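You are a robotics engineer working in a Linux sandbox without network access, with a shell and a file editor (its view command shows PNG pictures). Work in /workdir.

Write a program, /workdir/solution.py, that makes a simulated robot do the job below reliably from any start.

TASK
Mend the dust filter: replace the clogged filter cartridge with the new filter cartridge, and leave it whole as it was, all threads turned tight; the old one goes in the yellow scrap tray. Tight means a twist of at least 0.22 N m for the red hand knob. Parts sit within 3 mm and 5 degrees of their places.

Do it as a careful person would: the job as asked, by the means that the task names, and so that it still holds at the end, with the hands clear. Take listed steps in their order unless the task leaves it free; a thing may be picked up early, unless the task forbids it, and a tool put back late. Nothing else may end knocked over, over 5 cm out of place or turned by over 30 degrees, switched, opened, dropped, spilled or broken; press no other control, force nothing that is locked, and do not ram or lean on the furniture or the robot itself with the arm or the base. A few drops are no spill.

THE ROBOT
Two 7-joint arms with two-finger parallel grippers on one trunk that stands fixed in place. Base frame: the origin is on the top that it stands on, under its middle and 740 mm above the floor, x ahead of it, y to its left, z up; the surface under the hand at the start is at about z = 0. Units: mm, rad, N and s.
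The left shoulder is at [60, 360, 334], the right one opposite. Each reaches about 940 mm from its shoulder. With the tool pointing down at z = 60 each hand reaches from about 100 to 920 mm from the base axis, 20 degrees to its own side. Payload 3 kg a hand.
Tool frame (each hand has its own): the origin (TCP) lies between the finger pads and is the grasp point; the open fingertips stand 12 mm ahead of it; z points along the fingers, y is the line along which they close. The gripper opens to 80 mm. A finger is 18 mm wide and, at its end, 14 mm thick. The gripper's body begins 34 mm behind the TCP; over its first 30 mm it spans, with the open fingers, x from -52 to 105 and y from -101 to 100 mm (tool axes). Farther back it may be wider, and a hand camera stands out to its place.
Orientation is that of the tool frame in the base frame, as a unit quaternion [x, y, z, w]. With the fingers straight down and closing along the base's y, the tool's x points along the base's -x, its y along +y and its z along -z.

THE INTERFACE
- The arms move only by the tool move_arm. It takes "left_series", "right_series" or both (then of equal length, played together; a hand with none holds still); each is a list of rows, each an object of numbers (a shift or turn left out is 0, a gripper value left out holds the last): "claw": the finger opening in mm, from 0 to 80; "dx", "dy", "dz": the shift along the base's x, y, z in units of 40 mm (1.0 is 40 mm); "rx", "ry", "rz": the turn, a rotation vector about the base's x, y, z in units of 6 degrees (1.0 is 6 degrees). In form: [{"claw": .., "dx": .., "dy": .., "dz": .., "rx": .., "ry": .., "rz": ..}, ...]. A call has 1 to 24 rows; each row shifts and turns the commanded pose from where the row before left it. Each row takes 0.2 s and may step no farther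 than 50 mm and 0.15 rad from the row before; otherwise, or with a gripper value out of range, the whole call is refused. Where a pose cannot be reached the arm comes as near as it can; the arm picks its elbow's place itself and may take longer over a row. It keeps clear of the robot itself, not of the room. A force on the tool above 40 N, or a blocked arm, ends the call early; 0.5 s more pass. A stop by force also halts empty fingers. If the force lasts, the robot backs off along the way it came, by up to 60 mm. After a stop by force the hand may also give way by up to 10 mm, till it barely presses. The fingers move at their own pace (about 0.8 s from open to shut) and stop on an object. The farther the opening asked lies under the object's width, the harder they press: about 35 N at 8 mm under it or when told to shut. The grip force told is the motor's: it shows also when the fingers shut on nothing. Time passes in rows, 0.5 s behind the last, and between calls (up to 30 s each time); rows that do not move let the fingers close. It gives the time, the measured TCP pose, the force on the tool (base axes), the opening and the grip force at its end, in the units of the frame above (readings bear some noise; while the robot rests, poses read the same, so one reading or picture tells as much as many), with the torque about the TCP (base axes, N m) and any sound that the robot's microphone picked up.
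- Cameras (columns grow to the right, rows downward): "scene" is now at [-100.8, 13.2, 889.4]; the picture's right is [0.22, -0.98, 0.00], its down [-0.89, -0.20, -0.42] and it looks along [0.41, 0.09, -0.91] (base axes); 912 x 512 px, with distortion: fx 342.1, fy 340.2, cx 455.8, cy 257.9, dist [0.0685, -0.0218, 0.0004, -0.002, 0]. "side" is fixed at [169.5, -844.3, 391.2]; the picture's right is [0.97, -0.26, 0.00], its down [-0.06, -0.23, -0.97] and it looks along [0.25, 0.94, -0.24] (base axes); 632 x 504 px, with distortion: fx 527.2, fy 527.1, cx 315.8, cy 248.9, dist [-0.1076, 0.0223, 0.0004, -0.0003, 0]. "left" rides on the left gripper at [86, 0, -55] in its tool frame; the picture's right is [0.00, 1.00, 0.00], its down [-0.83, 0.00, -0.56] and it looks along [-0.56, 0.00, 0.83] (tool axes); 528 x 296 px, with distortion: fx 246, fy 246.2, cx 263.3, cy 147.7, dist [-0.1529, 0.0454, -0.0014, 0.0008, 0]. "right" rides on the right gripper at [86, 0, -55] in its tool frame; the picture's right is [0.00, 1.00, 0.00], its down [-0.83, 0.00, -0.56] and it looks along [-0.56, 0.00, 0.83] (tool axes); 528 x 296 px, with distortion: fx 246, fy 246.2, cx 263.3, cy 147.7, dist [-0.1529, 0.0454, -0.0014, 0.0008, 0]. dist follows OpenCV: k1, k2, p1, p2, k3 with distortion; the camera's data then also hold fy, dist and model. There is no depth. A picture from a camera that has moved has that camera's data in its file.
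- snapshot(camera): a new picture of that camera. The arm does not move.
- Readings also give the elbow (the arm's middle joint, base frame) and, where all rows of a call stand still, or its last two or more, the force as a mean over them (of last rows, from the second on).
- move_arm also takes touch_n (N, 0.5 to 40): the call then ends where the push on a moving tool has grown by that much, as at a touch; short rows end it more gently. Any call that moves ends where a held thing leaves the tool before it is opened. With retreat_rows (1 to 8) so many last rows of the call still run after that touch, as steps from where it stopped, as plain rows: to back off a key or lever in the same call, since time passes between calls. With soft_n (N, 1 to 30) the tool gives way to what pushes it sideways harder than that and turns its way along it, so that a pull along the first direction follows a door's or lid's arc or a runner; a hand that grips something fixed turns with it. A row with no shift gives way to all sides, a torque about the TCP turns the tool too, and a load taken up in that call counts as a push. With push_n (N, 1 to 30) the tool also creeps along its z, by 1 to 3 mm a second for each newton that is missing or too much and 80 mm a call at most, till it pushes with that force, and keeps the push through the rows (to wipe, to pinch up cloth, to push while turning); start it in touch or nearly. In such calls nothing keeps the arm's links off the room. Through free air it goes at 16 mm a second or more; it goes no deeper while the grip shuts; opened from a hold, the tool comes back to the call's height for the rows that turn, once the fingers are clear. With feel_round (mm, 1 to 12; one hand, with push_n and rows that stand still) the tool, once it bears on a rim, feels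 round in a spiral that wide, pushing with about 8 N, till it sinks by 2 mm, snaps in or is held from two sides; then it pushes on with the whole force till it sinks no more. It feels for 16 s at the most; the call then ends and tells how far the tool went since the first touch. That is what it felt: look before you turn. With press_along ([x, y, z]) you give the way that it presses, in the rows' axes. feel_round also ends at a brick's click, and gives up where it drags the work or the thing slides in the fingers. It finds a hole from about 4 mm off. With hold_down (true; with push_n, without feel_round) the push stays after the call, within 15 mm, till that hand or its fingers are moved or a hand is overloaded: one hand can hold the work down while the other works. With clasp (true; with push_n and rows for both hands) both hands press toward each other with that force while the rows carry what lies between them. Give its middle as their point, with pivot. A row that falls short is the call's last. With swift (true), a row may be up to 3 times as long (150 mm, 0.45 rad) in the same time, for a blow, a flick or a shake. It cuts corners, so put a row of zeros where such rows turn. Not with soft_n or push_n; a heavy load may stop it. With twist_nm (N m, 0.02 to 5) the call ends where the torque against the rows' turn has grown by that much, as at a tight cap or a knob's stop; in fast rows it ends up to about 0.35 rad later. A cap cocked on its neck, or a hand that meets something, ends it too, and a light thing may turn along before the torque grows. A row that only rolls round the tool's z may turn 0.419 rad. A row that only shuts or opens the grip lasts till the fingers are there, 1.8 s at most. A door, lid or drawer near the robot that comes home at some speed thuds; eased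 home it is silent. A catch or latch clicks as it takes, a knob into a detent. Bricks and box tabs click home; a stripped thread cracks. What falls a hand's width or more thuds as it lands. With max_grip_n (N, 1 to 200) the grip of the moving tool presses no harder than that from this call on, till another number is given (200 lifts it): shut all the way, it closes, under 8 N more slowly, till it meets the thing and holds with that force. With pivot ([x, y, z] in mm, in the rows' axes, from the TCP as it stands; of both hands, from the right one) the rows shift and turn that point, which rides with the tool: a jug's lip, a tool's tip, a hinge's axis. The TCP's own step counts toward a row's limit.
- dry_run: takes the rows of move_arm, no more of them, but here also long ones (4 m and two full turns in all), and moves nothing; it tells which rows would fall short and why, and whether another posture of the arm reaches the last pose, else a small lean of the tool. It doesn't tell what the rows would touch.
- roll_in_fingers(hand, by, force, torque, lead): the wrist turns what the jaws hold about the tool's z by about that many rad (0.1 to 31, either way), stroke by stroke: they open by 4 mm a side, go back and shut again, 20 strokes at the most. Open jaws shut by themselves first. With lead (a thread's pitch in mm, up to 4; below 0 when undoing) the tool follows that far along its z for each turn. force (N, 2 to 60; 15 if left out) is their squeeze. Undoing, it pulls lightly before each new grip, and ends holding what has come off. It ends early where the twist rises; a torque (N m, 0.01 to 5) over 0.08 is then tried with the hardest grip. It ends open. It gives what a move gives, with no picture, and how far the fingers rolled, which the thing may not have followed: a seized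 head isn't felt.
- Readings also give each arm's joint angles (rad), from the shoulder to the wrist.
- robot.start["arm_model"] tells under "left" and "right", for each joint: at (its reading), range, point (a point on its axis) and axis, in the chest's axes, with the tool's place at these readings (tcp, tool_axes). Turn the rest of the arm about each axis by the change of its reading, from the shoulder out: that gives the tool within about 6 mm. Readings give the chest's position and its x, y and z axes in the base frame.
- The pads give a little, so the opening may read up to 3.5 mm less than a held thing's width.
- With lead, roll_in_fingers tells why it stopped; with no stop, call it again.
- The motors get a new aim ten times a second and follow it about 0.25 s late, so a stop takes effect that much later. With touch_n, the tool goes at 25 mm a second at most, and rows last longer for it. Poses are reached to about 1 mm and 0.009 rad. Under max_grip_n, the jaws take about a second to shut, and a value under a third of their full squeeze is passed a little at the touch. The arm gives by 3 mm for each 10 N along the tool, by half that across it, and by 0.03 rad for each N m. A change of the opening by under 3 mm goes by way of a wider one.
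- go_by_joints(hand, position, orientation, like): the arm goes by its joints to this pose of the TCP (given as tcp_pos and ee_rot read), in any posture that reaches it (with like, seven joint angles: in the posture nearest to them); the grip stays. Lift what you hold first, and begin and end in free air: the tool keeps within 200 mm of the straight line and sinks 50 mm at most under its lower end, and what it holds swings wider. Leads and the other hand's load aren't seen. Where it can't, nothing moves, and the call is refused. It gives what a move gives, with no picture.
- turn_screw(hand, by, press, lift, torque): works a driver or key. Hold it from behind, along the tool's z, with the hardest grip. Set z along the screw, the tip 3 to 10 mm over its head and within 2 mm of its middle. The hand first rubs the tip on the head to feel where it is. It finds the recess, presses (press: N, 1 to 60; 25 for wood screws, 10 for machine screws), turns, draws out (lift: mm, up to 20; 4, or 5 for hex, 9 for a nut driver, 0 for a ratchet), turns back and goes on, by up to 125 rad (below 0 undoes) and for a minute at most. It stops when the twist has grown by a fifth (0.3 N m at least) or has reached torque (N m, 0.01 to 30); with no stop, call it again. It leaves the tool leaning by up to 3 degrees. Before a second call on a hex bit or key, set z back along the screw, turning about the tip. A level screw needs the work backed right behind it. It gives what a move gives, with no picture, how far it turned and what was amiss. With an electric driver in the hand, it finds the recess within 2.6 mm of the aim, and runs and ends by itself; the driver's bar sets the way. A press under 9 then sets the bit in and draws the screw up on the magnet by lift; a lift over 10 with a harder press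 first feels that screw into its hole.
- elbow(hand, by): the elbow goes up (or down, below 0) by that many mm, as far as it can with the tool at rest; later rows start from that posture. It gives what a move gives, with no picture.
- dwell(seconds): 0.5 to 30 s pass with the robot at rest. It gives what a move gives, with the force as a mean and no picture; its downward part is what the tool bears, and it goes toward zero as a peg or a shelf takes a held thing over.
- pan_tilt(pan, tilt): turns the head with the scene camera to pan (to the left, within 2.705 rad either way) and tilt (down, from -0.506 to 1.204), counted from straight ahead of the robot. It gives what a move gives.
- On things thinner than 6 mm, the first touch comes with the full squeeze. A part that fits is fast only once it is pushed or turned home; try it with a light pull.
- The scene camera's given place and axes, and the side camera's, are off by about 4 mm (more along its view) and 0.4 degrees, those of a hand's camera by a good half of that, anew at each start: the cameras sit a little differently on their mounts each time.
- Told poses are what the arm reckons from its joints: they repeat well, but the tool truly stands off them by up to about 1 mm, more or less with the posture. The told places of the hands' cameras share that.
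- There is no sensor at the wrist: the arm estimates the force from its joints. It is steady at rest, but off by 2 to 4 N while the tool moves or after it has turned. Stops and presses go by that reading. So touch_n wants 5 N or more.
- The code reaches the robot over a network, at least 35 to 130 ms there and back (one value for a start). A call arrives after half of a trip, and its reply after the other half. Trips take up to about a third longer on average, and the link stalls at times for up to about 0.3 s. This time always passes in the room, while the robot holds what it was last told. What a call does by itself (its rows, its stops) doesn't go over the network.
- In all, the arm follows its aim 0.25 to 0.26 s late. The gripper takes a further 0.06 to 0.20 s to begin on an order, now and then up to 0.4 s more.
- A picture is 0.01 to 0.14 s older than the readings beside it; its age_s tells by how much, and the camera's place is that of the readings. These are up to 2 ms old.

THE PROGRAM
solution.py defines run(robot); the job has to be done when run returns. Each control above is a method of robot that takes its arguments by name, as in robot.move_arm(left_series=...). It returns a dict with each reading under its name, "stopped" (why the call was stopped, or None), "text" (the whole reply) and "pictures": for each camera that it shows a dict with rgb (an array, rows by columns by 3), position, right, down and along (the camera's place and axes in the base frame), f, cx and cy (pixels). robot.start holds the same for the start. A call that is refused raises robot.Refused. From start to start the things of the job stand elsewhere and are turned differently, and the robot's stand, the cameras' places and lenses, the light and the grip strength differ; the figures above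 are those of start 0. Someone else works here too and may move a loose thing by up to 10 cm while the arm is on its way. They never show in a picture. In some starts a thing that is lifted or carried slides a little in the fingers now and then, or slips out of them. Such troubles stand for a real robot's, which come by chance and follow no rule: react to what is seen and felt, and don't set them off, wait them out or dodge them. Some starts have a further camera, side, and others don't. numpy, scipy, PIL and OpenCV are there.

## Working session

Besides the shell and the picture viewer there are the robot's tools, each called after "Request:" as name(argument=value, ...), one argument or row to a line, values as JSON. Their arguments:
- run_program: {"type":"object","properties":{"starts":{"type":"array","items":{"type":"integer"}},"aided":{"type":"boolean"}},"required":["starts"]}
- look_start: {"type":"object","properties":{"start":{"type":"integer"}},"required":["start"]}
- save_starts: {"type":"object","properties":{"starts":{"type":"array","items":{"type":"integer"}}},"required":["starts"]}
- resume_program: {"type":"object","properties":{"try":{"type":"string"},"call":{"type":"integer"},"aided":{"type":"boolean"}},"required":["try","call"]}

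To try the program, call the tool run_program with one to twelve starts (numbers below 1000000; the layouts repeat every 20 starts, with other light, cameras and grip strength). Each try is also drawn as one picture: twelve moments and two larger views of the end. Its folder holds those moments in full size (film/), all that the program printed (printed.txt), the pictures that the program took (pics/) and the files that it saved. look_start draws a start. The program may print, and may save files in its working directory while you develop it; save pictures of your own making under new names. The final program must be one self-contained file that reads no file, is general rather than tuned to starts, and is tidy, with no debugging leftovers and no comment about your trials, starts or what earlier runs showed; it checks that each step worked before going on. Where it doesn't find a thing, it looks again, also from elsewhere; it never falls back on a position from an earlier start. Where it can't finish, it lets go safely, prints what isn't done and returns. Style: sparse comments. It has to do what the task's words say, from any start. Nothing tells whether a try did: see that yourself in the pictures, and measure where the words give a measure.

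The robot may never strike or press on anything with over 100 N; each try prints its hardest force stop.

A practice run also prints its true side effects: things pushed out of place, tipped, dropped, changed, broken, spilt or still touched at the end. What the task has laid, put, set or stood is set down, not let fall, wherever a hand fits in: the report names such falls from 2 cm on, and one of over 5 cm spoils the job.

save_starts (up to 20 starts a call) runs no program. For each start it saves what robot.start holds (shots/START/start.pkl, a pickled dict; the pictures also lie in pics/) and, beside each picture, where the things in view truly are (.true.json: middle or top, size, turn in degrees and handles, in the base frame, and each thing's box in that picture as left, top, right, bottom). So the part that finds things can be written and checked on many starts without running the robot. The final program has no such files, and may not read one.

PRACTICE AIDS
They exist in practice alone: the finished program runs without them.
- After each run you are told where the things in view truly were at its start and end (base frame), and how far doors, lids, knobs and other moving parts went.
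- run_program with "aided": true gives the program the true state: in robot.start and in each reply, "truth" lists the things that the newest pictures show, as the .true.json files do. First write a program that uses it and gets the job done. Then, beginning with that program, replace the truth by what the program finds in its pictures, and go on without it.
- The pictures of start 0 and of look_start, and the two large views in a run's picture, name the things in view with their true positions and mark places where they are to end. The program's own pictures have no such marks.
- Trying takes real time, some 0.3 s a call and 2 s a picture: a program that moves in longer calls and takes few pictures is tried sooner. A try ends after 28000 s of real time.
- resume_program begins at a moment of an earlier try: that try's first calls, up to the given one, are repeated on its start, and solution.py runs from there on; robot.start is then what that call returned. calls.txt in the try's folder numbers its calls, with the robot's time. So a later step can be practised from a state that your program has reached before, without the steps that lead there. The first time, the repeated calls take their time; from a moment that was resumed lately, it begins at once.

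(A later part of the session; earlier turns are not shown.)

View /workdir/v/x.png

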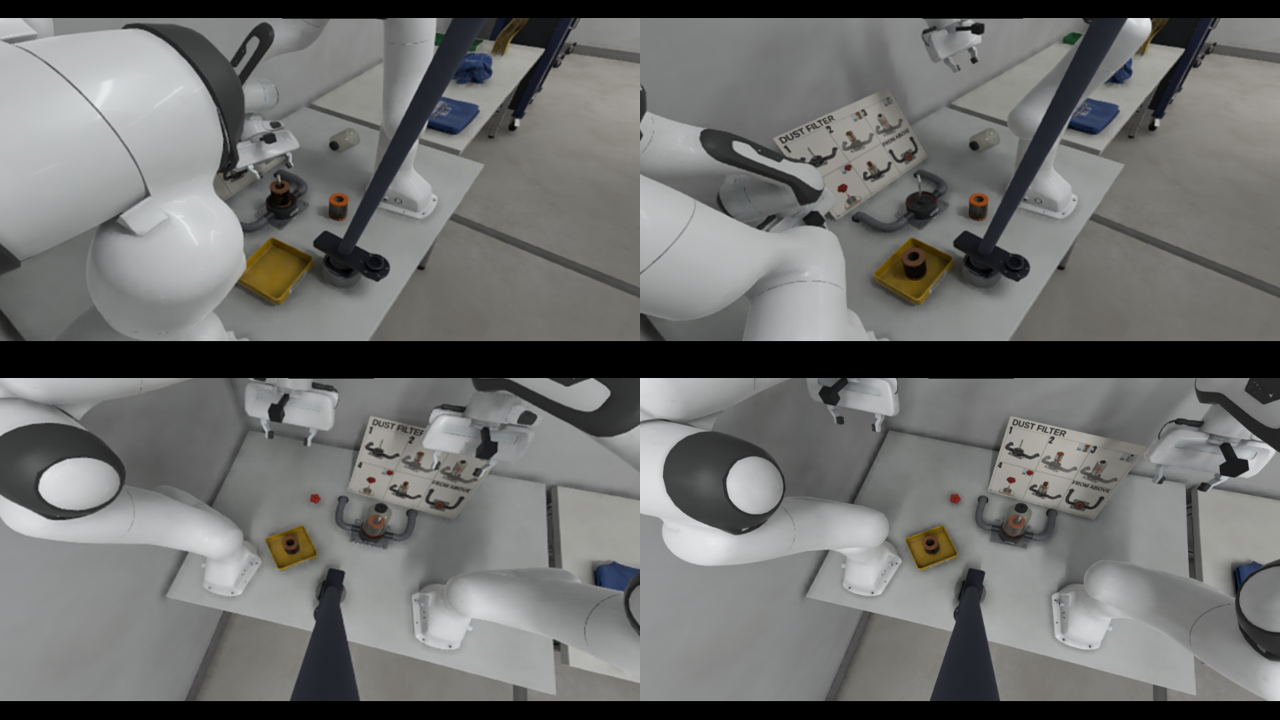

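```bash
cd /workdir; wc -l src/*.py; cat src/a_base.py src/a_things.py src/b_arm.py
```

```text
  111 src/a_base.py
   82 src/a_things.py
  234 src/b_arm.py
   91 src/c_cam.py
   87 src/d_vision.py
   29 src/dbg.py
  160 src/e_plan.py
  731 src/f_job.py
 1525 total
"""Change the cartridge of the dust filter.

Lengths are in mm and angles in degrees. A tool pose is (x, y, z, yaw, lean): the fingers close
along a level line, and the hand leans from upright toward the bearing yaw, camera uppermost.
"""
import math
import pickle, traceback  # DBG
from collections import namedtuple
from itertools import islice, product

import cv2
import numpy as np
from scipy.ndimage import maximum_filter1d
from scipy.optimize import least_squares, minimize
from scipy.spatial.transform import Rotation

UP = np.array([0.0, 0.0, 1.0])
SQUARE = np.array([(1, 1), (-1, 1), (-1, -1), (1, -1)])
TRAVEL_HEIGHT, RUN_IN, DRAG = 300.0, 45.0, 45.0
BACK_WALL, LEFT_WALL, FRONT_EDGE, RIGHT_EDGE = 413.0, 612.0, -420.0, -615.0  # from the filter
LEANS, DRAG_LEANS = (-35, -16, 0, 16, 30, 46, 55, 62), (-35, -16, 0, 20, 40, 62, 70)
ROD_TOP, THREAD_TOP, PITCH, SEATED = 165.0, 156.0, 1.25, 2.5
TRAY_SIZE, TRAY_FLOOR, TRAY_RIM = np.array([150.0, 140.0]), 4.0, 35.0
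LEAFLET_WIDTH, LEAFLET_HEIGHT, LEAFLET_SLOPE = 420.0, 265.0, 0.577
TIGHT = 0.22  # N m

Place = namedtuple('Place', 'centre axes')
# Where the fingers can take a part: `level` along and `side` beside its axis, from the end `way`
# and within `widest` of it. The hand sets it down with that end `rest` from upright, within `leans`.
Hold = namedtuple('Hold', 'level way widest leans side rest', defaults=(0, 0))
Grasp = namedtuple('Grasp', 'hand pose hold end_lean worth')


class Failure(Exception):
    """The job can't go on."""


class Retry(Exception):
    """A step went wrong in a way that a fresh look may mend."""


def unit_vector(v):
    v = np.asarray(v, float)
    return v / np.linalg.norm(v, axis=-1, keepdims=True)


def heading(angle):
    a = np.radians(angle)
    return np.stack([np.cos(a), np.sin(a), np.zeros_like(a)], -1)


def bearing(v):
    return np.degrees(np.arctan2(v[..., 1], v[..., 0]))


def slant_of(axis):
    return math.degrees(math.acos(np.clip(axis[2], -1, 1)))


def wrap(angle, period=360.0):
    return (angle + period / 2) % period - period / 2


def ramp(value, zero, one):
    return np.clip((value - zero) / (one - zero), 0, 1)


def apart(a, b):
    """The distance between points as seen from above."""
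    return np.linalg.norm(np.asarray(a)[..., :2] - np.asarray(b)[..., :2], axis=-1)


def turned(spin, slant=0.0, roll=0.0):
    """The axes of a body that is rolled about its own axis and slants toward the bearing spin."""
    return Rotation.from_euler('ZYZ', [spin, slant, roll], degrees=True).as_matrix()


def tool_axes(pose):
    pose = np.asarray(pose, float)
    out, lean = heading(pose[..., 3]), np.radians(pose[..., 4:5])
    return np.stack([np.sin(lean) * UP - np.cos(lean) * out, heading(pose[..., 3] + 90),
                     -np.sin(lean) * out - np.cos(lean) * UP], -1)


def raised(pose, by):
    return np.asarray(pose, float) + [0, 0, by, 0, 0]


def at_height(pose, z):
    return raised(pose, z - pose[2])


def drawn_back(pose, by):
    return pose - by * tool_axes(pose)[..., 2] @ np.eye(3, 5)


def standing_off(pose):
    return drawn_back(raised(pose, 50), 35)


def carried(place, pose):
    """Where a place given in the tool's axes lies with the tool at that pose."""
    axes = tool_axes(pose)
    return Place(pose[:3] + axes @ place.centre, axes @ place.axes)


def chain(a, b, radius):
    count = max(2, math.ceil(np.linalg.norm(np.subtract(a, b)) / radius) + 1)
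    return np.c_[np.linspace(a, b, count), np.full(count, float(radius))]


def lathe(*rings, centre=0):
    """Points round a convex body, from its (radius, height) rings."""
    return np.vstack([centre + r * heading(np.arange(0, 360, 12 if r > 12 else 30)) + z * UP for r, z in rings])


class Thing:
    """Something to be found in pictures, drawn as a stack of convex bodies (colour, points).

    A stance is a (height of the centre, slant, roll) in which it can rest on the table.
    """

    def __init__(self, name, height, bodies, fallen=(), period=0):
        self.name, self.height = name, height
        self.stances = [(height / 2, 0, 0), *fallen]
        self.spins = np.arange(0, period or 1, 15)
        self.colours, solids = zip(*bodies)
        self.points = np.vstack(solids) - height / 2 * UP
        self.radius = self.points[:, 0].max()
        self.cuts = np.cumsum([0] + [len(solid) for solid in solids])
        self.levels = np.array([solid[:, 2].mean() - height / 2 for solid in solids])
        self.place = None

    def outline(self, place):
        return place.centre + self.points @ place.axes.T

    def upright(self, foot, spin=0.0):
        return Place(foot + self.height / 2 * UP, turned(spin))

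    def along(self, distance):
        """The point on its axis at that distance from its foot."""
        return self.place.centre + np.multiply.outer(distance - self.height / 2, self.place.axes[:, 2])

    @property
    def spin(self):
        return bearing(self.place.axes[:, 0])

    @property
    def fallen(self):
        return slant_of(self.place.axes[:, 2]) > 9


class Part(Thing):
    """A part of the filter, whose foot belongs `seat` above the table; it is fitted at the lean `lean`."""

    def __init__(self, *looks, holds, width, seat, lean, balls, mark=None):
        super().__init__(*looks)
        self.holds, self.grip, self.width, self.seat, self.lean = holds, holds[0].level, width, seat, lean
        self.opening = min(80, width + 22)
        self.balls, self.mark = np.array(balls, float), mark
        self.mounted = self.fitted = False

    def spheres(self, foot=None):
        levels, radii = self.balls.T
        return np.c_[self.along(levels) if foot is None else foot + np.outer(levels, UP), radii]


def make_things():
    lobes = [('red', lathe((7.5, 10.5), (7.5, 23.5), centre=14.3 * heading(a))) for a in range(0, 360, 72)]
    knob = Part('knob', 24,
                [('red', lathe((17.3, 10), (17.3, 24))), ('red', lathe((10.5, 0), (10.5, 10))), *lobes,
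                 (None, lathe((4.5, 0))), (None, lathe((6.2, 24)))],
                [(16, 44, 36), (19, 90, 36), (12, 180, 0)], 72,
                holds=[Hold(16, 1, 245, (-22, 45))], width=41, seat=148, lean=0, balls=[(14, 23)],
                mark=Thing('brass ring', 24, [('not red', lathe((6.2, 24)))]))
    collar = ('dark', lathe((19.2, 92), (19.2, 108)))
    bowl = Part('bowl', 108, [('cream', lathe((39, 0), (39, 85), (28, 92))), collar],
                [(40, 90, 0), (53, 139, 0), (54, 180, 0)],
                holds=[Hold(108, 1, 75, (-75, 75)), *(Hold(7, -1, 45, (-35, 60), side, 90) for side in (-38, 38))],
                width=39.6, seat=40, lean=30, balls=[(22, 44), (62, 45), (96, 23)],
                mark=Thing('collar', 108, [collar]))
    old, new = (Part(name, 75,
                     [(caps, lathe((28, 67), (28, 75))), (caps, lathe((28, 0), (28, 8))),
                      (None, lathe((26, 8), (26, 67))), (None, lathe((14, 0))), (None, lathe((14, 75)))],
                     [(28, 90, 0)], holds=[Hold(64, 1, 95, (-45, 75)), Hold(11, -1, 95, (-45, 75))],
                     width=55, seat=40, lean=55, balls=[(18, 32), (38, 30), (57, 32)])
                for name, caps in (('clogged cartridge', 'brown'), ('new cartridge', 'orange')))
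    box = np.array([(*corner, z) for corner in SQUARE * TRAY_SIZE / 2 for z in (0, TRAY_RIM)])
    strip = np.array([(LEAFLET_SLOPE * z + 4, s * LEAFLET_WIDTH / 2, z) for s in (-1, 1) for z in (0, 120)])
    return (knob, bowl, old, new, Thing('tray', TRAY_RIM, [('yellow', box)], period=180),
            Thing('leaflet', 120, [('cream', strip)]))


class Arm:
    """Kinematics of one arm, for many poses at once."""

    WRIST = 230
    # Spheres round the right hand and its camera, in tool axes; the left hand is its mirror image.
    BODY = np.array([(0, y, -62, 32) for y in (-72, -36, 0, 36, 72)]
                    + [(0, -68, -88, 30), (0, 68, -88, 30), (0, 82, -108, 18), (-18, -60, -128, 28), (18, -60, -128, 28),
                       (-37, 0, -51, 22), (-37, 0, -68, 22), (86, 0, -58, 25), (98, 0, -41, 7), (50, 0, -85, 20),
                       (0, 0, -120, 48), (0, 0, -170, 52), (0, 0, -WRIST, 58)], float)

    def __init__(self, name, start):
        model = start['arm_model'][name]
        chest, frame = np.array(start['chest position']), np.array(start['chest axes'])
        self.name = name
        self.home = np.array(model['at'])
        self.low, self.high = np.array(model['range']).T
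        self.low[5] = -0.3  # short of the wrist's flip
        self.points = np.array(model['point']) @ frame + chest
        self.axes = unit_vector(np.array(model['axis']) @ frame)
        self.tcp = np.array(model['tcp']) @ frame + chest
        self.tool = (np.array(model['tool_axes']) @ frame).T
        self.shoulder = self.points[1]
        self.side = np.sign(self.shoulder[1])

    def forward(self, q):
        turn, shift = np.tile(np.eye(3), (len(q), 1, 1)), np.zeros((len(q), 3))
        points, axes = [], []
        for i, (point, axis) in enumerate(zip(self.points, self.axes)):
            points.append(turn @ point + shift)
            axes.append(turn @ axis)
            turn = turn @ Rotation.from_rotvec(np.outer(q[:, i] - self.home[i], axis)).as_matrix()
            shift = points[-1] - turn @ point
        return turn @ self.tcp + shift, turn @ self.tool, np.stack(points, 1), np.stack(axes, 1)

    def solve(self, poses):
        """Elbow-up joint angles for the poses, and how far (rad) each stays inside the limits."""
        poses = np.atleast_2d(poses)
        goal = tool_axes(poses)
        wrist = poses[:, :3] - self.WRIST * goal[:, :, 2]
        swing = bearing(wrist - self.shoulder) - bearing(self.tcp - self.shoulder)
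        roll = poses[:, 3] - (bearing(self.tool[:, 1]) - 90) - swing
        q = np.tile(self.home, (len(poses), 1))
        q[:, 0] += np.radians(swing) * self.axes[0, 2]
        q[:, 6] += np.radians(roll) * self.axes[6, 2]
        for _ in range(30):
            q = np.clip(q, self.low, self.high)
            tcp, axes, points, joints = self.forward(q)
            twist = Rotation.from_matrix(goal @ axes.transpose(0, 2, 1)).as_rotvec()
            error = np.c_[(poses[:, :3] - tcp) / 300, twist]
            jac_t = np.concatenate([np.cross(joints, tcp[:, None] - points) / 300, joints], 2)
            jac = jac_t.transpose(0, 2, 1)
            inverse = jac_t @ np.linalg.inv(jac @ jac_t + 1e-3 * np.eye(6))
            wish = np.zeros_like(q)
            wish[:, 2] = -0.3 * q[:, 2]
            step = wish + (inverse @ (error[..., None] - jac @ wish[..., None]))[..., 0]
            q = q + step * np.minimum(1, 0.35 / (np.abs(step).max(1, keepdims=True) + 1e-9))
        margin = np.minimum(q - self.low, self.high - q).min(1)
        return q, np.where(np.linalg.norm(error, axis=1) < 0.01, margin, -1.0)

    def poses_round(self, point, leans, yaw=None, step=10):
        """Poses at the point for each lean, all round in whole steps from that yaw."""
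        radial = bearing(point - self.shoulder)
        middle, count = radial if yaw is None else radial + wrap(yaw - radial, step), 216 // step
        return np.array([(*point, middle + i * step, lean) for lean in leans for i in range(-count, count + 1)], float)

    def hand_spheres(self, tcp, axes, gap):
        fingers = [(0, s * (gap / 2 + 7 + wide), z, 9 + wide)
                   for s in (-1, 1) for z, wide in ((3, 0), (-10, 2), (-24, 4))]
        local = np.vstack([self.BODY * (1, -self.side, 1, 1), fingers])
        centres = tcp[:, None] + local[:, :3] @ axes.transpose(0, 2, 1)
        return np.dstack([centres, np.broadcast_to(local[:, 3], centres.shape[:2])])

    def spheres(self, q, gap):
        """Spheres that cover the arm from above the elbow on."""
        tcp, axes, points, joints = self.forward(np.atleast_2d(q))
        share = np.linspace(0, 1, 6)[:, None]
        forearm = points[:, 3:4] * (1 - share) + points[:, 4:5] * share
        bulge = forearm[:, -2:] - self.side * 66 * joints[:, 5:6]
        centres = np.concatenate([points[:, 2:3], forearm, bulge], 1)
        links = np.dstack([centres, np.full(centres.shape[:2], 66.0)])
        return np.concatenate([self.hand_spheres(tcp, axes, gap), links], 1)


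class Hand:
    """Moves one arm and keeps its readings, and the part that it carries."""

    CAMERA = np.array([86, 0, -55])

    def __init__(self, robot, name):
        self.robot, self.name = robot, name
        self.arm = Arm(name, robot.start)
        self.camera_error = np.zeros(6)
        self.aim = np.zeros(5)
        self.note(robot.start)
        self.aim_here()
        self.rest = np.array([330, 380 * self.arm.side, 400, 0, 34])
        self.rest_spheres = self.arm.spheres(self.arm.solve(self.rest)[0], 80)[0]
        self.load = self.held_at = self.held_gap = None
        self.barred = []

    def note(self, reply):
        def read(key):
            return np.array(reply[f'{self.name}_{key}'], float)
        self.axes = Rotation.from_quat(read('ee_rot')).as_matrix()
        yaw = self.aim[3] + wrap(bearing(self.axes[:, 1]) - 90 - self.aim[3])
        lean = math.degrees(math.atan2(-self.axes[:, 2] @ heading(yaw), -self.axes[2, 2]))
        self.pose = np.r_[read('tcp_pos'), yaw, lean]
        self.joints, self.force = read('joint angles'), read('wrist_force')
        self.gap, self.twist = float(read('finger_gap')), read('ft_torque')[2]
        self.time = reply['time']  # DBG

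    def aim_here(self):
        self.aim, self.aim_axes = self.pose.copy(), self.axes

    def rows(self, goal, step=45):
        """Rows along the straight way from the last aim to the goal."""
        change = goal - self.aim
        pure_roll = (np.allclose(self.aim_axes[:, 2], -UP, atol=1e-3)
                     and np.allclose(change[[0, 1, 4]], 0) and abs(change[2]) < 1.5)
        askew = Rotation.from_matrix(self.aim_axes @ tool_axes(self.aim).T).as_rotvec(degrees=True)
        turn = (math.hypot(change[3], change[4]) + np.linalg.norm(askew)) / (23 if pure_roll else 7.5)
        count = max(1, math.ceil(np.linalg.norm(change[:3]) / step), math.ceil(turn))
        axes = (Rotation.from_rotvec(np.linspace(askew, 0, count + 1), degrees=True).as_matrix()
                @ tool_axes(np.linspace(self.aim, goal, count + 1)))
        turns = Rotation.from_matrix(axes[1:] @ axes[:-1].transpose(0, 2, 1)).as_rotvec(degrees=True)
        self.aim, self.aim_axes = goal, axes[-1]
        return [dict(zip(('dx', 'dy', 'dz', 'rx', 'ry', 'rz'), map(float, np.r_[change[:3] / count / 40, w / 6])))
                for w in turns]

    def play(self, rows, **options):
        """Run rows. False if they were stopped or the load was lost."""
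        for i in range(0, len(rows), 24):
            reply = self.robot.move_arm(**{f'{self.name}_series': rows[i:i + 24]}, **options)
            self.note(reply)
            log(self, reply, options)  # DBG
            if reply['stopped'] or self.lost_load():
                self.aim_here()
                return False
        return True

    def lost_load(self):
        return self.load is not None and self.gap < min(10, self.held_gap - 5)

    def move(self, *goals, step=45, claw=None, still=0, **options):
        rows = [row for goal in goals for row in self.rows(np.array(goal, float), step)]
        if claw is not None:
            rows[0]['claw'] = float(claw)
        return self.play(rows + [{}] * still, **options)

    def go(self, *goals, **options):
        """Move through free air, and insist on getting there."""
        done = self.move(*goals, **options)
        if self.lost_load():
            raise Retry(f'the {self.load.name} slipped out of the fingers')
        miss = np.abs(self.pose - goals[-1])
        if not done or miss[:3].max() > 6 or miss[3:].max() > 4:
            self.aim_here()
            if done:
                self.barred.append(goals[-1])
            raise Retry(f'the {self.name} hand did not get through')
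        miss = self.pose[:3] - self.aim[:3]
        self.aim = self.aim + np.r_[miss - np.clip(miss, -1, 1), 0, 0]

    def feel(self, goal, force, expected=0.0):
        """Creep down toward the goal till something pushes back. True if nothing did.

        A touch that comes more than `expected` above the goal counts only if it comes twice.
        """
        for _ in range(4):
            before = self.pose
            done = self.move(goal, step=20, touch_n=force)
            if self.lost_load():
                raise Retry(f'the {self.load.name} slipped out of the fingers')
            if done or self.pose[2] < goal[2] + expected or before[2] - self.pose[2] < 3:
                break
        return done

    def settle(self, goal):
        """Take out the arm's small standing error at the goal."""
        for _ in range(4):
            miss = goal[:3] - self.pose[:3]
            if np.linalg.norm(miss[:2]) < 0.5 and abs(miss[2]) < 1.2:
                break
            self.go(self.aim + np.r_[miss / 2, 0, 0])

    def grip(self, opening, **options):
        self.load = None
        self.play([{'claw': float(opening)}], **options)

    def take(self, part):
        self.load, self.held_at, self.held_gap = part, self.to_tool(part.place), self.gap

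    def load_spheres(self, poses):
        levels, radii = self.load.balls.T
        held = self.held_at.centre + np.outer(levels - self.load.height / 2, self.held_at.axes[:, 2])
        centres = poses[:, None, :3] + held @ tool_axes(poses).transpose(0, 2, 1)
        return np.dstack([centres, np.broadcast_to(radii, centres.shape[:2])])

    @staticmethod
    def lowest(lean):
        """The least height of the TCP at which the hand clears the table."""
        across, along = math.sin(math.radians(lean)), math.cos(math.radians(lean))
        return 2 + max(9 * abs(across) + 12 * along, 52 * across - 34 * along, -105 * across - 34 * along)

    def swing(self, goal, joints, may_return=True):
        """Go to the goal joint by joint, into the given posture. False if that is refused or stopped."""
        before = self.pose, self.joints
        try:
            reply = self.robot.go_by_joints(
                hand=self.name, position=goal[:3].tolist(), like=joints.tolist(),
                orientation=Rotation.from_matrix(tool_axes(goal)).as_quat().tolist())
        except self.robot.Refused as why:  # DBGAS
            note('   refused', why)  # DBG
            return False
        self.aim = goal.copy()
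        self.note(reply)
        self.aim_here()
        log(self, reply, {'swing': np.round(self.joints - joints, 1).tolist()})  # DBG
        if reply['stopped'] and may_return:
            self.swing(*before, may_return=False)
        return not reply['stopped']

    def look(self):
        picture = snapshot(self.robot, self.name, self)  # DBG
        return View(picture, self)  # DBG
        return View(self.robot.snapshot(camera=self.name)['pictures'][self.name], self)  # FINAL

    def to_tool(self, place):
        return Place((place.centre - self.pose[:3]) @ self.axes, self.axes.T @ place.axes)

    def from_tool(self, place):
        return Place(self.pose[:3] + self.axes @ place.centre, self.axes @ place.axes)
```

```bash
cd /workdir; cat src/e_plan.py
```

```text
class Bench:
    """What stands where, and the choice of poses and ways that keep clear of it."""

    def __init__(self, hands):
        self.hands = hands
        *self.parts, self.tray, self.leaflet = make_things()
        self.unit, self.leaflet_width = None, np.inf

    def in_tray(self, points, margin=0.0):
        centre, axes = self.tray.place
        return np.all(np.abs((points - centre) @ axes)[..., :2] < TRAY_SIZE / 2 + margin, -1)

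    def before_leaflet(self, points):
        """How far the points are in front of the leaflet, above it or beside it."""
        x, y, z = np.moveaxis((points - self.leaflet.along(0)) @ self.leaflet.place.axes, -1, 0)
        ahead = (LEAFLET_SLOPE * z - x - 2) / math.hypot(1, LEAFLET_SLOPE)
        return np.maximum.reduce([ahead, z - LEAFLET_HEIGHT, np.abs(y) - self.leaflet_width / 2 - 15])

    def leaflet_edges(self):
        local = [(LEAFLET_SLOPE * z, y * LEAFLET_WIDTH, z)
                 for y in np.linspace(-0.5, 0.5, 7) for z in np.linspace(0, LEAFLET_HEIGHT, 5)]
        return self.leaflet.along(0) + local @ self.leaflet.place.axes.T

    def obstacles(self, hand, skip=None, at_unit=False):
        """Spheres round everything but the hand's own arm, the part `skip` and, if so, the unit's axis."""
        u = self.unit
        found = [[(0, 0, 22, 52), (42, 0, 95, 40)], chain((0, 0, 80), (-105, 0, 880), 32)]
        for s in (-1, 1):
            hose = u + np.array([(0, 0, 22), (0, s * 100, 22), (35, s * 135, 20), (135, s * 135, 12)])
            found += [chain(a, b, 16) for a, b in zip(hose, hose[1:])]
            found += [chain(u + (s * 42, -55, 0), u + (s * 42, 55, 0), 9),
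                      chain(u + (-42, s * 55, 0), u + (42, s * 55, 0), 9)]
        found.append(np.c_[u + 28 * heading(np.arange(0, 360, 30)) + 22 * UP, np.full(12, 22)])
        if self.tray.place is not None:
            centre, axes = self.tray.place
            corners = centre + np.c_[SQUARE * TRAY_SIZE / 2, np.full(4, 6)] @ axes.T
            found += [chain(a, b, 12) for a, b in zip(corners, np.roll(corners, 1, 0))]
        for other in self.hands:
            found.append(chain(other.arm.shoulder * (0.7, 1, 0.1), other.arm.shoulder, 90))
            if other is not hand:
                found += [other.rest_spheres + (0, 0, 0, 20), [(*other.arm.shoulder, 155)]]
        if not at_unit:
            found.append(chain(u + 45 * UP, u + (ROD_TOP - 6) * UP, 8))
        found += [p.spheres() for p in self.parts
                  if p is not skip and p.place is not None and not (at_unit and p.mounted)]
        return np.vstack(found)

    def clearance(self, spheres, obstacles, table=True):
        """Least room (mm) round each set of spheres: to obstacles, leaflet, walls and table."""
        centres, radii = spheres[..., :3], spheres[..., 3]
        squares = (centres ** 2).sum(-1)[..., None] - 2 * centres @ obstacles[:, :3].T + (obstacles[:, :3] ** 2).sum(1)
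        room = (np.sqrt(np.maximum(squares, 0)) - obstacles[:, 3]).min(-1)
        x, y, z = np.moveaxis(centres - self.unit, -1, 0)
        walls = np.minimum(BACK_WALL - x, LEFT_WALL - y) - 0.7 * np.maximum(radii - 25, 0)
        room = np.minimum.reduce([room, self.before_leaflet(centres), walls])
        if table:
            room = np.minimum(room, np.where(z > radii, 3 * (z - radii) + 20 + radii, z))
        return (room - radii).min(-1)

    def rate(self, hand, poses, obstacles, gap=80, least_room=2, wrist_turn=2.0):
        """How good each pose, and the way down to it, is for the hand (below 0: no good)."""
        over = poses.copy()
        over[:, 2] = np.maximum(poses[:, 2], TRAVEL_HEIGHT)
        q, margin = hand.arm.solve(np.vstack([poses, over]))
        room = self.clearance(hand.arm.spheres(q, gap), obstacles).reshape(2, -1).min(0) - least_room
        margin = np.minimum(margin, wrist_turn - np.abs(q[:, 4])).reshape(2, -1).min(0)
        margin[np.ptp(q[:, 4].reshape(2, -1), axis=0) > 1.5] = -1  # the wrist would flip on the way down
        margin[drawn_back(poses, Arm.WRIST)[:, 0] < -40] = -1  # behind the mast
        for spot in hand.barred:
            margin[(apart(poses, spot) < 50) & (np.abs(poses - spot)[:, 3:].max(1) < 22)] = -1
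        ease = np.minimum(np.minimum(room / 45, margin / 0.55), 1)
        stretch = np.maximum(apart(poses, hand.arm.shoulder) - 450, 0)
        score = (ease + 0.002 * np.minimum(room, 80) + 0.1 * margin) / (1 + stretch / 350)
        return np.where((room > 0) & (margin > 0.1), score, -1.0)

    def lookouts(self, hand, point, distance, leans):
        """Three poses that face the point, with the camera in places far apart; and how far apart."""
        poses = hand.arm.poses_round(point, leans, step=18)
        poses = drawn_back(poses, distance)
        poses = poses[self.rate(hand, poses, self.obstacles(hand)) > 0.3]
        if not len(poses):
            return poses, 0.0
        cameras = poses[:, :3] + tool_axes(poses) @ Hand.CAMERA
        gaps = np.minimum(np.linalg.norm(cameras[:, None] - cameras, axis=2), 110)
        gaps -= np.abs(poses[:, None] - poses)[..., 3:] @ (0.01, 0.1)
        least = np.minimum(np.minimum(gaps[:, :, None], gaps[:, None]), gaps)
        poses = poses[list(np.unravel_index(least.argmax(), least.shape))]
        return poses[np.argsort(-poses[:, 3])], least.max()

    def swings(self, hand, goal):
        """Clear ways for the empty hand to swing to the goal, as lists of (pose, posture); the shortest first."""
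        obstacles, end = self.obstacles(hand), hand.arm.solve(goal)[0][0]

        def room(a, b):
            spheres = hand.arm.spheres(np.linspace(a, b, 20).reshape(-1, 7), 80)
            return self.clearance(spheres, obstacles).reshape(20, -1).min(0)

        least = min(12, room(hand.joints, hand.joints)[0] - 6, room(end, end)[0] - 6)
        if room(hand.joints, end)[0] > least:
            yield [(goal, end)]
        random = np.random.default_rng(0)
        middle = np.array([350, 220 * hand.arm.side, 420, 0, 30])
        stops = random.dirichlet((1, 1, 1), 120) @ [hand.pose, goal, middle]
        stops[:, 3:] = random.uniform((min(hand.pose[3], goal[3]) - 30, 0), (max(hand.pose[3], goal[3]) + 30, 55), (120, 2))
        postures, margin = hand.arm.solve(stops)
        for i in np.argsort(np.linalg.norm(postures - (hand.joints + end) / 2, axis=1)):
            if margin[i] > 0.15 and min(room(hand.joints, postures[i]), room(postures[i], end)) > least:
                yield [(stops[i], postures[i]), (goal, end)]

    def room_for_load(self, hand, poses, obstacles):
        q, margin = hand.arm.solve(poses)
        room = np.minimum(self.clearance(hand.arm.spheres(q, hand.load.width), obstacles),
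                          self.clearance(hand.load_spheres(poses), obstacles, table=False))
        return np.where(margin > 0.1, room, np.minimum(room, 0))

    def route(self, hand, start, end):
        """The lowest clear way for the hand's load, as poses from above start to above end; or None."""
        part, shoulder = hand.load, hand.arm.shoulder
        at_unit = part.mounted or min(apart(p, self.unit) for p in (start, end)) < 12
        obstacles = self.obstacles(hand, part, at_unit)
        count = 2 + int(max(apart(start, end) / 28, np.linalg.norm((end - start)[3:]) / 7))
        way = np.linspace(start, end, count)
        reach = np.linspace(apart(start, shoulder), apart(end, shoulder), count)
        swing = np.linspace(*(bearing(p[:3] - shoulder) for p in (start, end)), count)
        way[:, :2] = (shoulder + reach[:, None] * heading(swing))[:, :2]
        lowest = max(start[2] + 15, end[2] + 20, ROD_TOP + 22 + part.grip if at_unit else 0)
        best = (-5, None)
        for height in np.arange(min(lowest, TRAVEL_HEIGHT + 20), TRAVEL_HEIGHT + 40, 15):
            way[:, 2] = height
            room = self.room_for_load(hand, way, obstacles).min()
            if room > best[0]:
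                best = room, way.copy()
            if room > 18:
                break
        if best[1] is None or not at_unit:
            return best[1]
        return self.lowered(hand, best[1], min(start[2], end[2]) + 35)

    def lowered(self, hand, way, floor):
        """The level way, sunk toward that height at its ends wherever there is ample room."""
        levels = np.linspace(way[0, 2], floor, 9)
        poses = np.array([at_height(pose, z) for z in levels[1:] for pose in way])
        clear = self.room_for_load(hand, poses, self.obstacles(hand, hand.load)).reshape(-1, len(way)) > 25
        heights = maximum_filter1d(levels[np.logical_and.accumulate(clear).sum(0)], 3)
        way[:, 2] = np.minimum(np.maximum.accumulate(heights), np.maximum.accumulate(heights[::-1])[::-1])
        return way

    def free_spots(self, part, hand, near, keep_clear=()):
        """Places on the table where the part could stand, the best first."""
        x, y = np.meshgrid(np.arange(-260, 210, 20.0), np.arange(-440, 441, 20.0))
        spots = self.unit + np.c_[x.ravel(), y.ravel(), np.zeros(x.size)]
        reach = apart(spots, hand.arm.shoulder)
        least = max(340 - 200 * math.sin(math.radians(part.lean)), 210)
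        spots = spots[(reach > least) & (reach < 640) & (spots[:, 0] > 40) & ~self.in_tray(spots)]
        obstacles = np.vstack([self.obstacles(hand, part), *keep_clear])
        room = self.clearance(np.array([part.spheres(spot) for spot in spots]), obstacles, table=False)
        cost = apart(spots, near) - 5 * np.minimum(room, 60)
        return [spots[i] for i in np.argsort(cost) if room[i] > 10]
```

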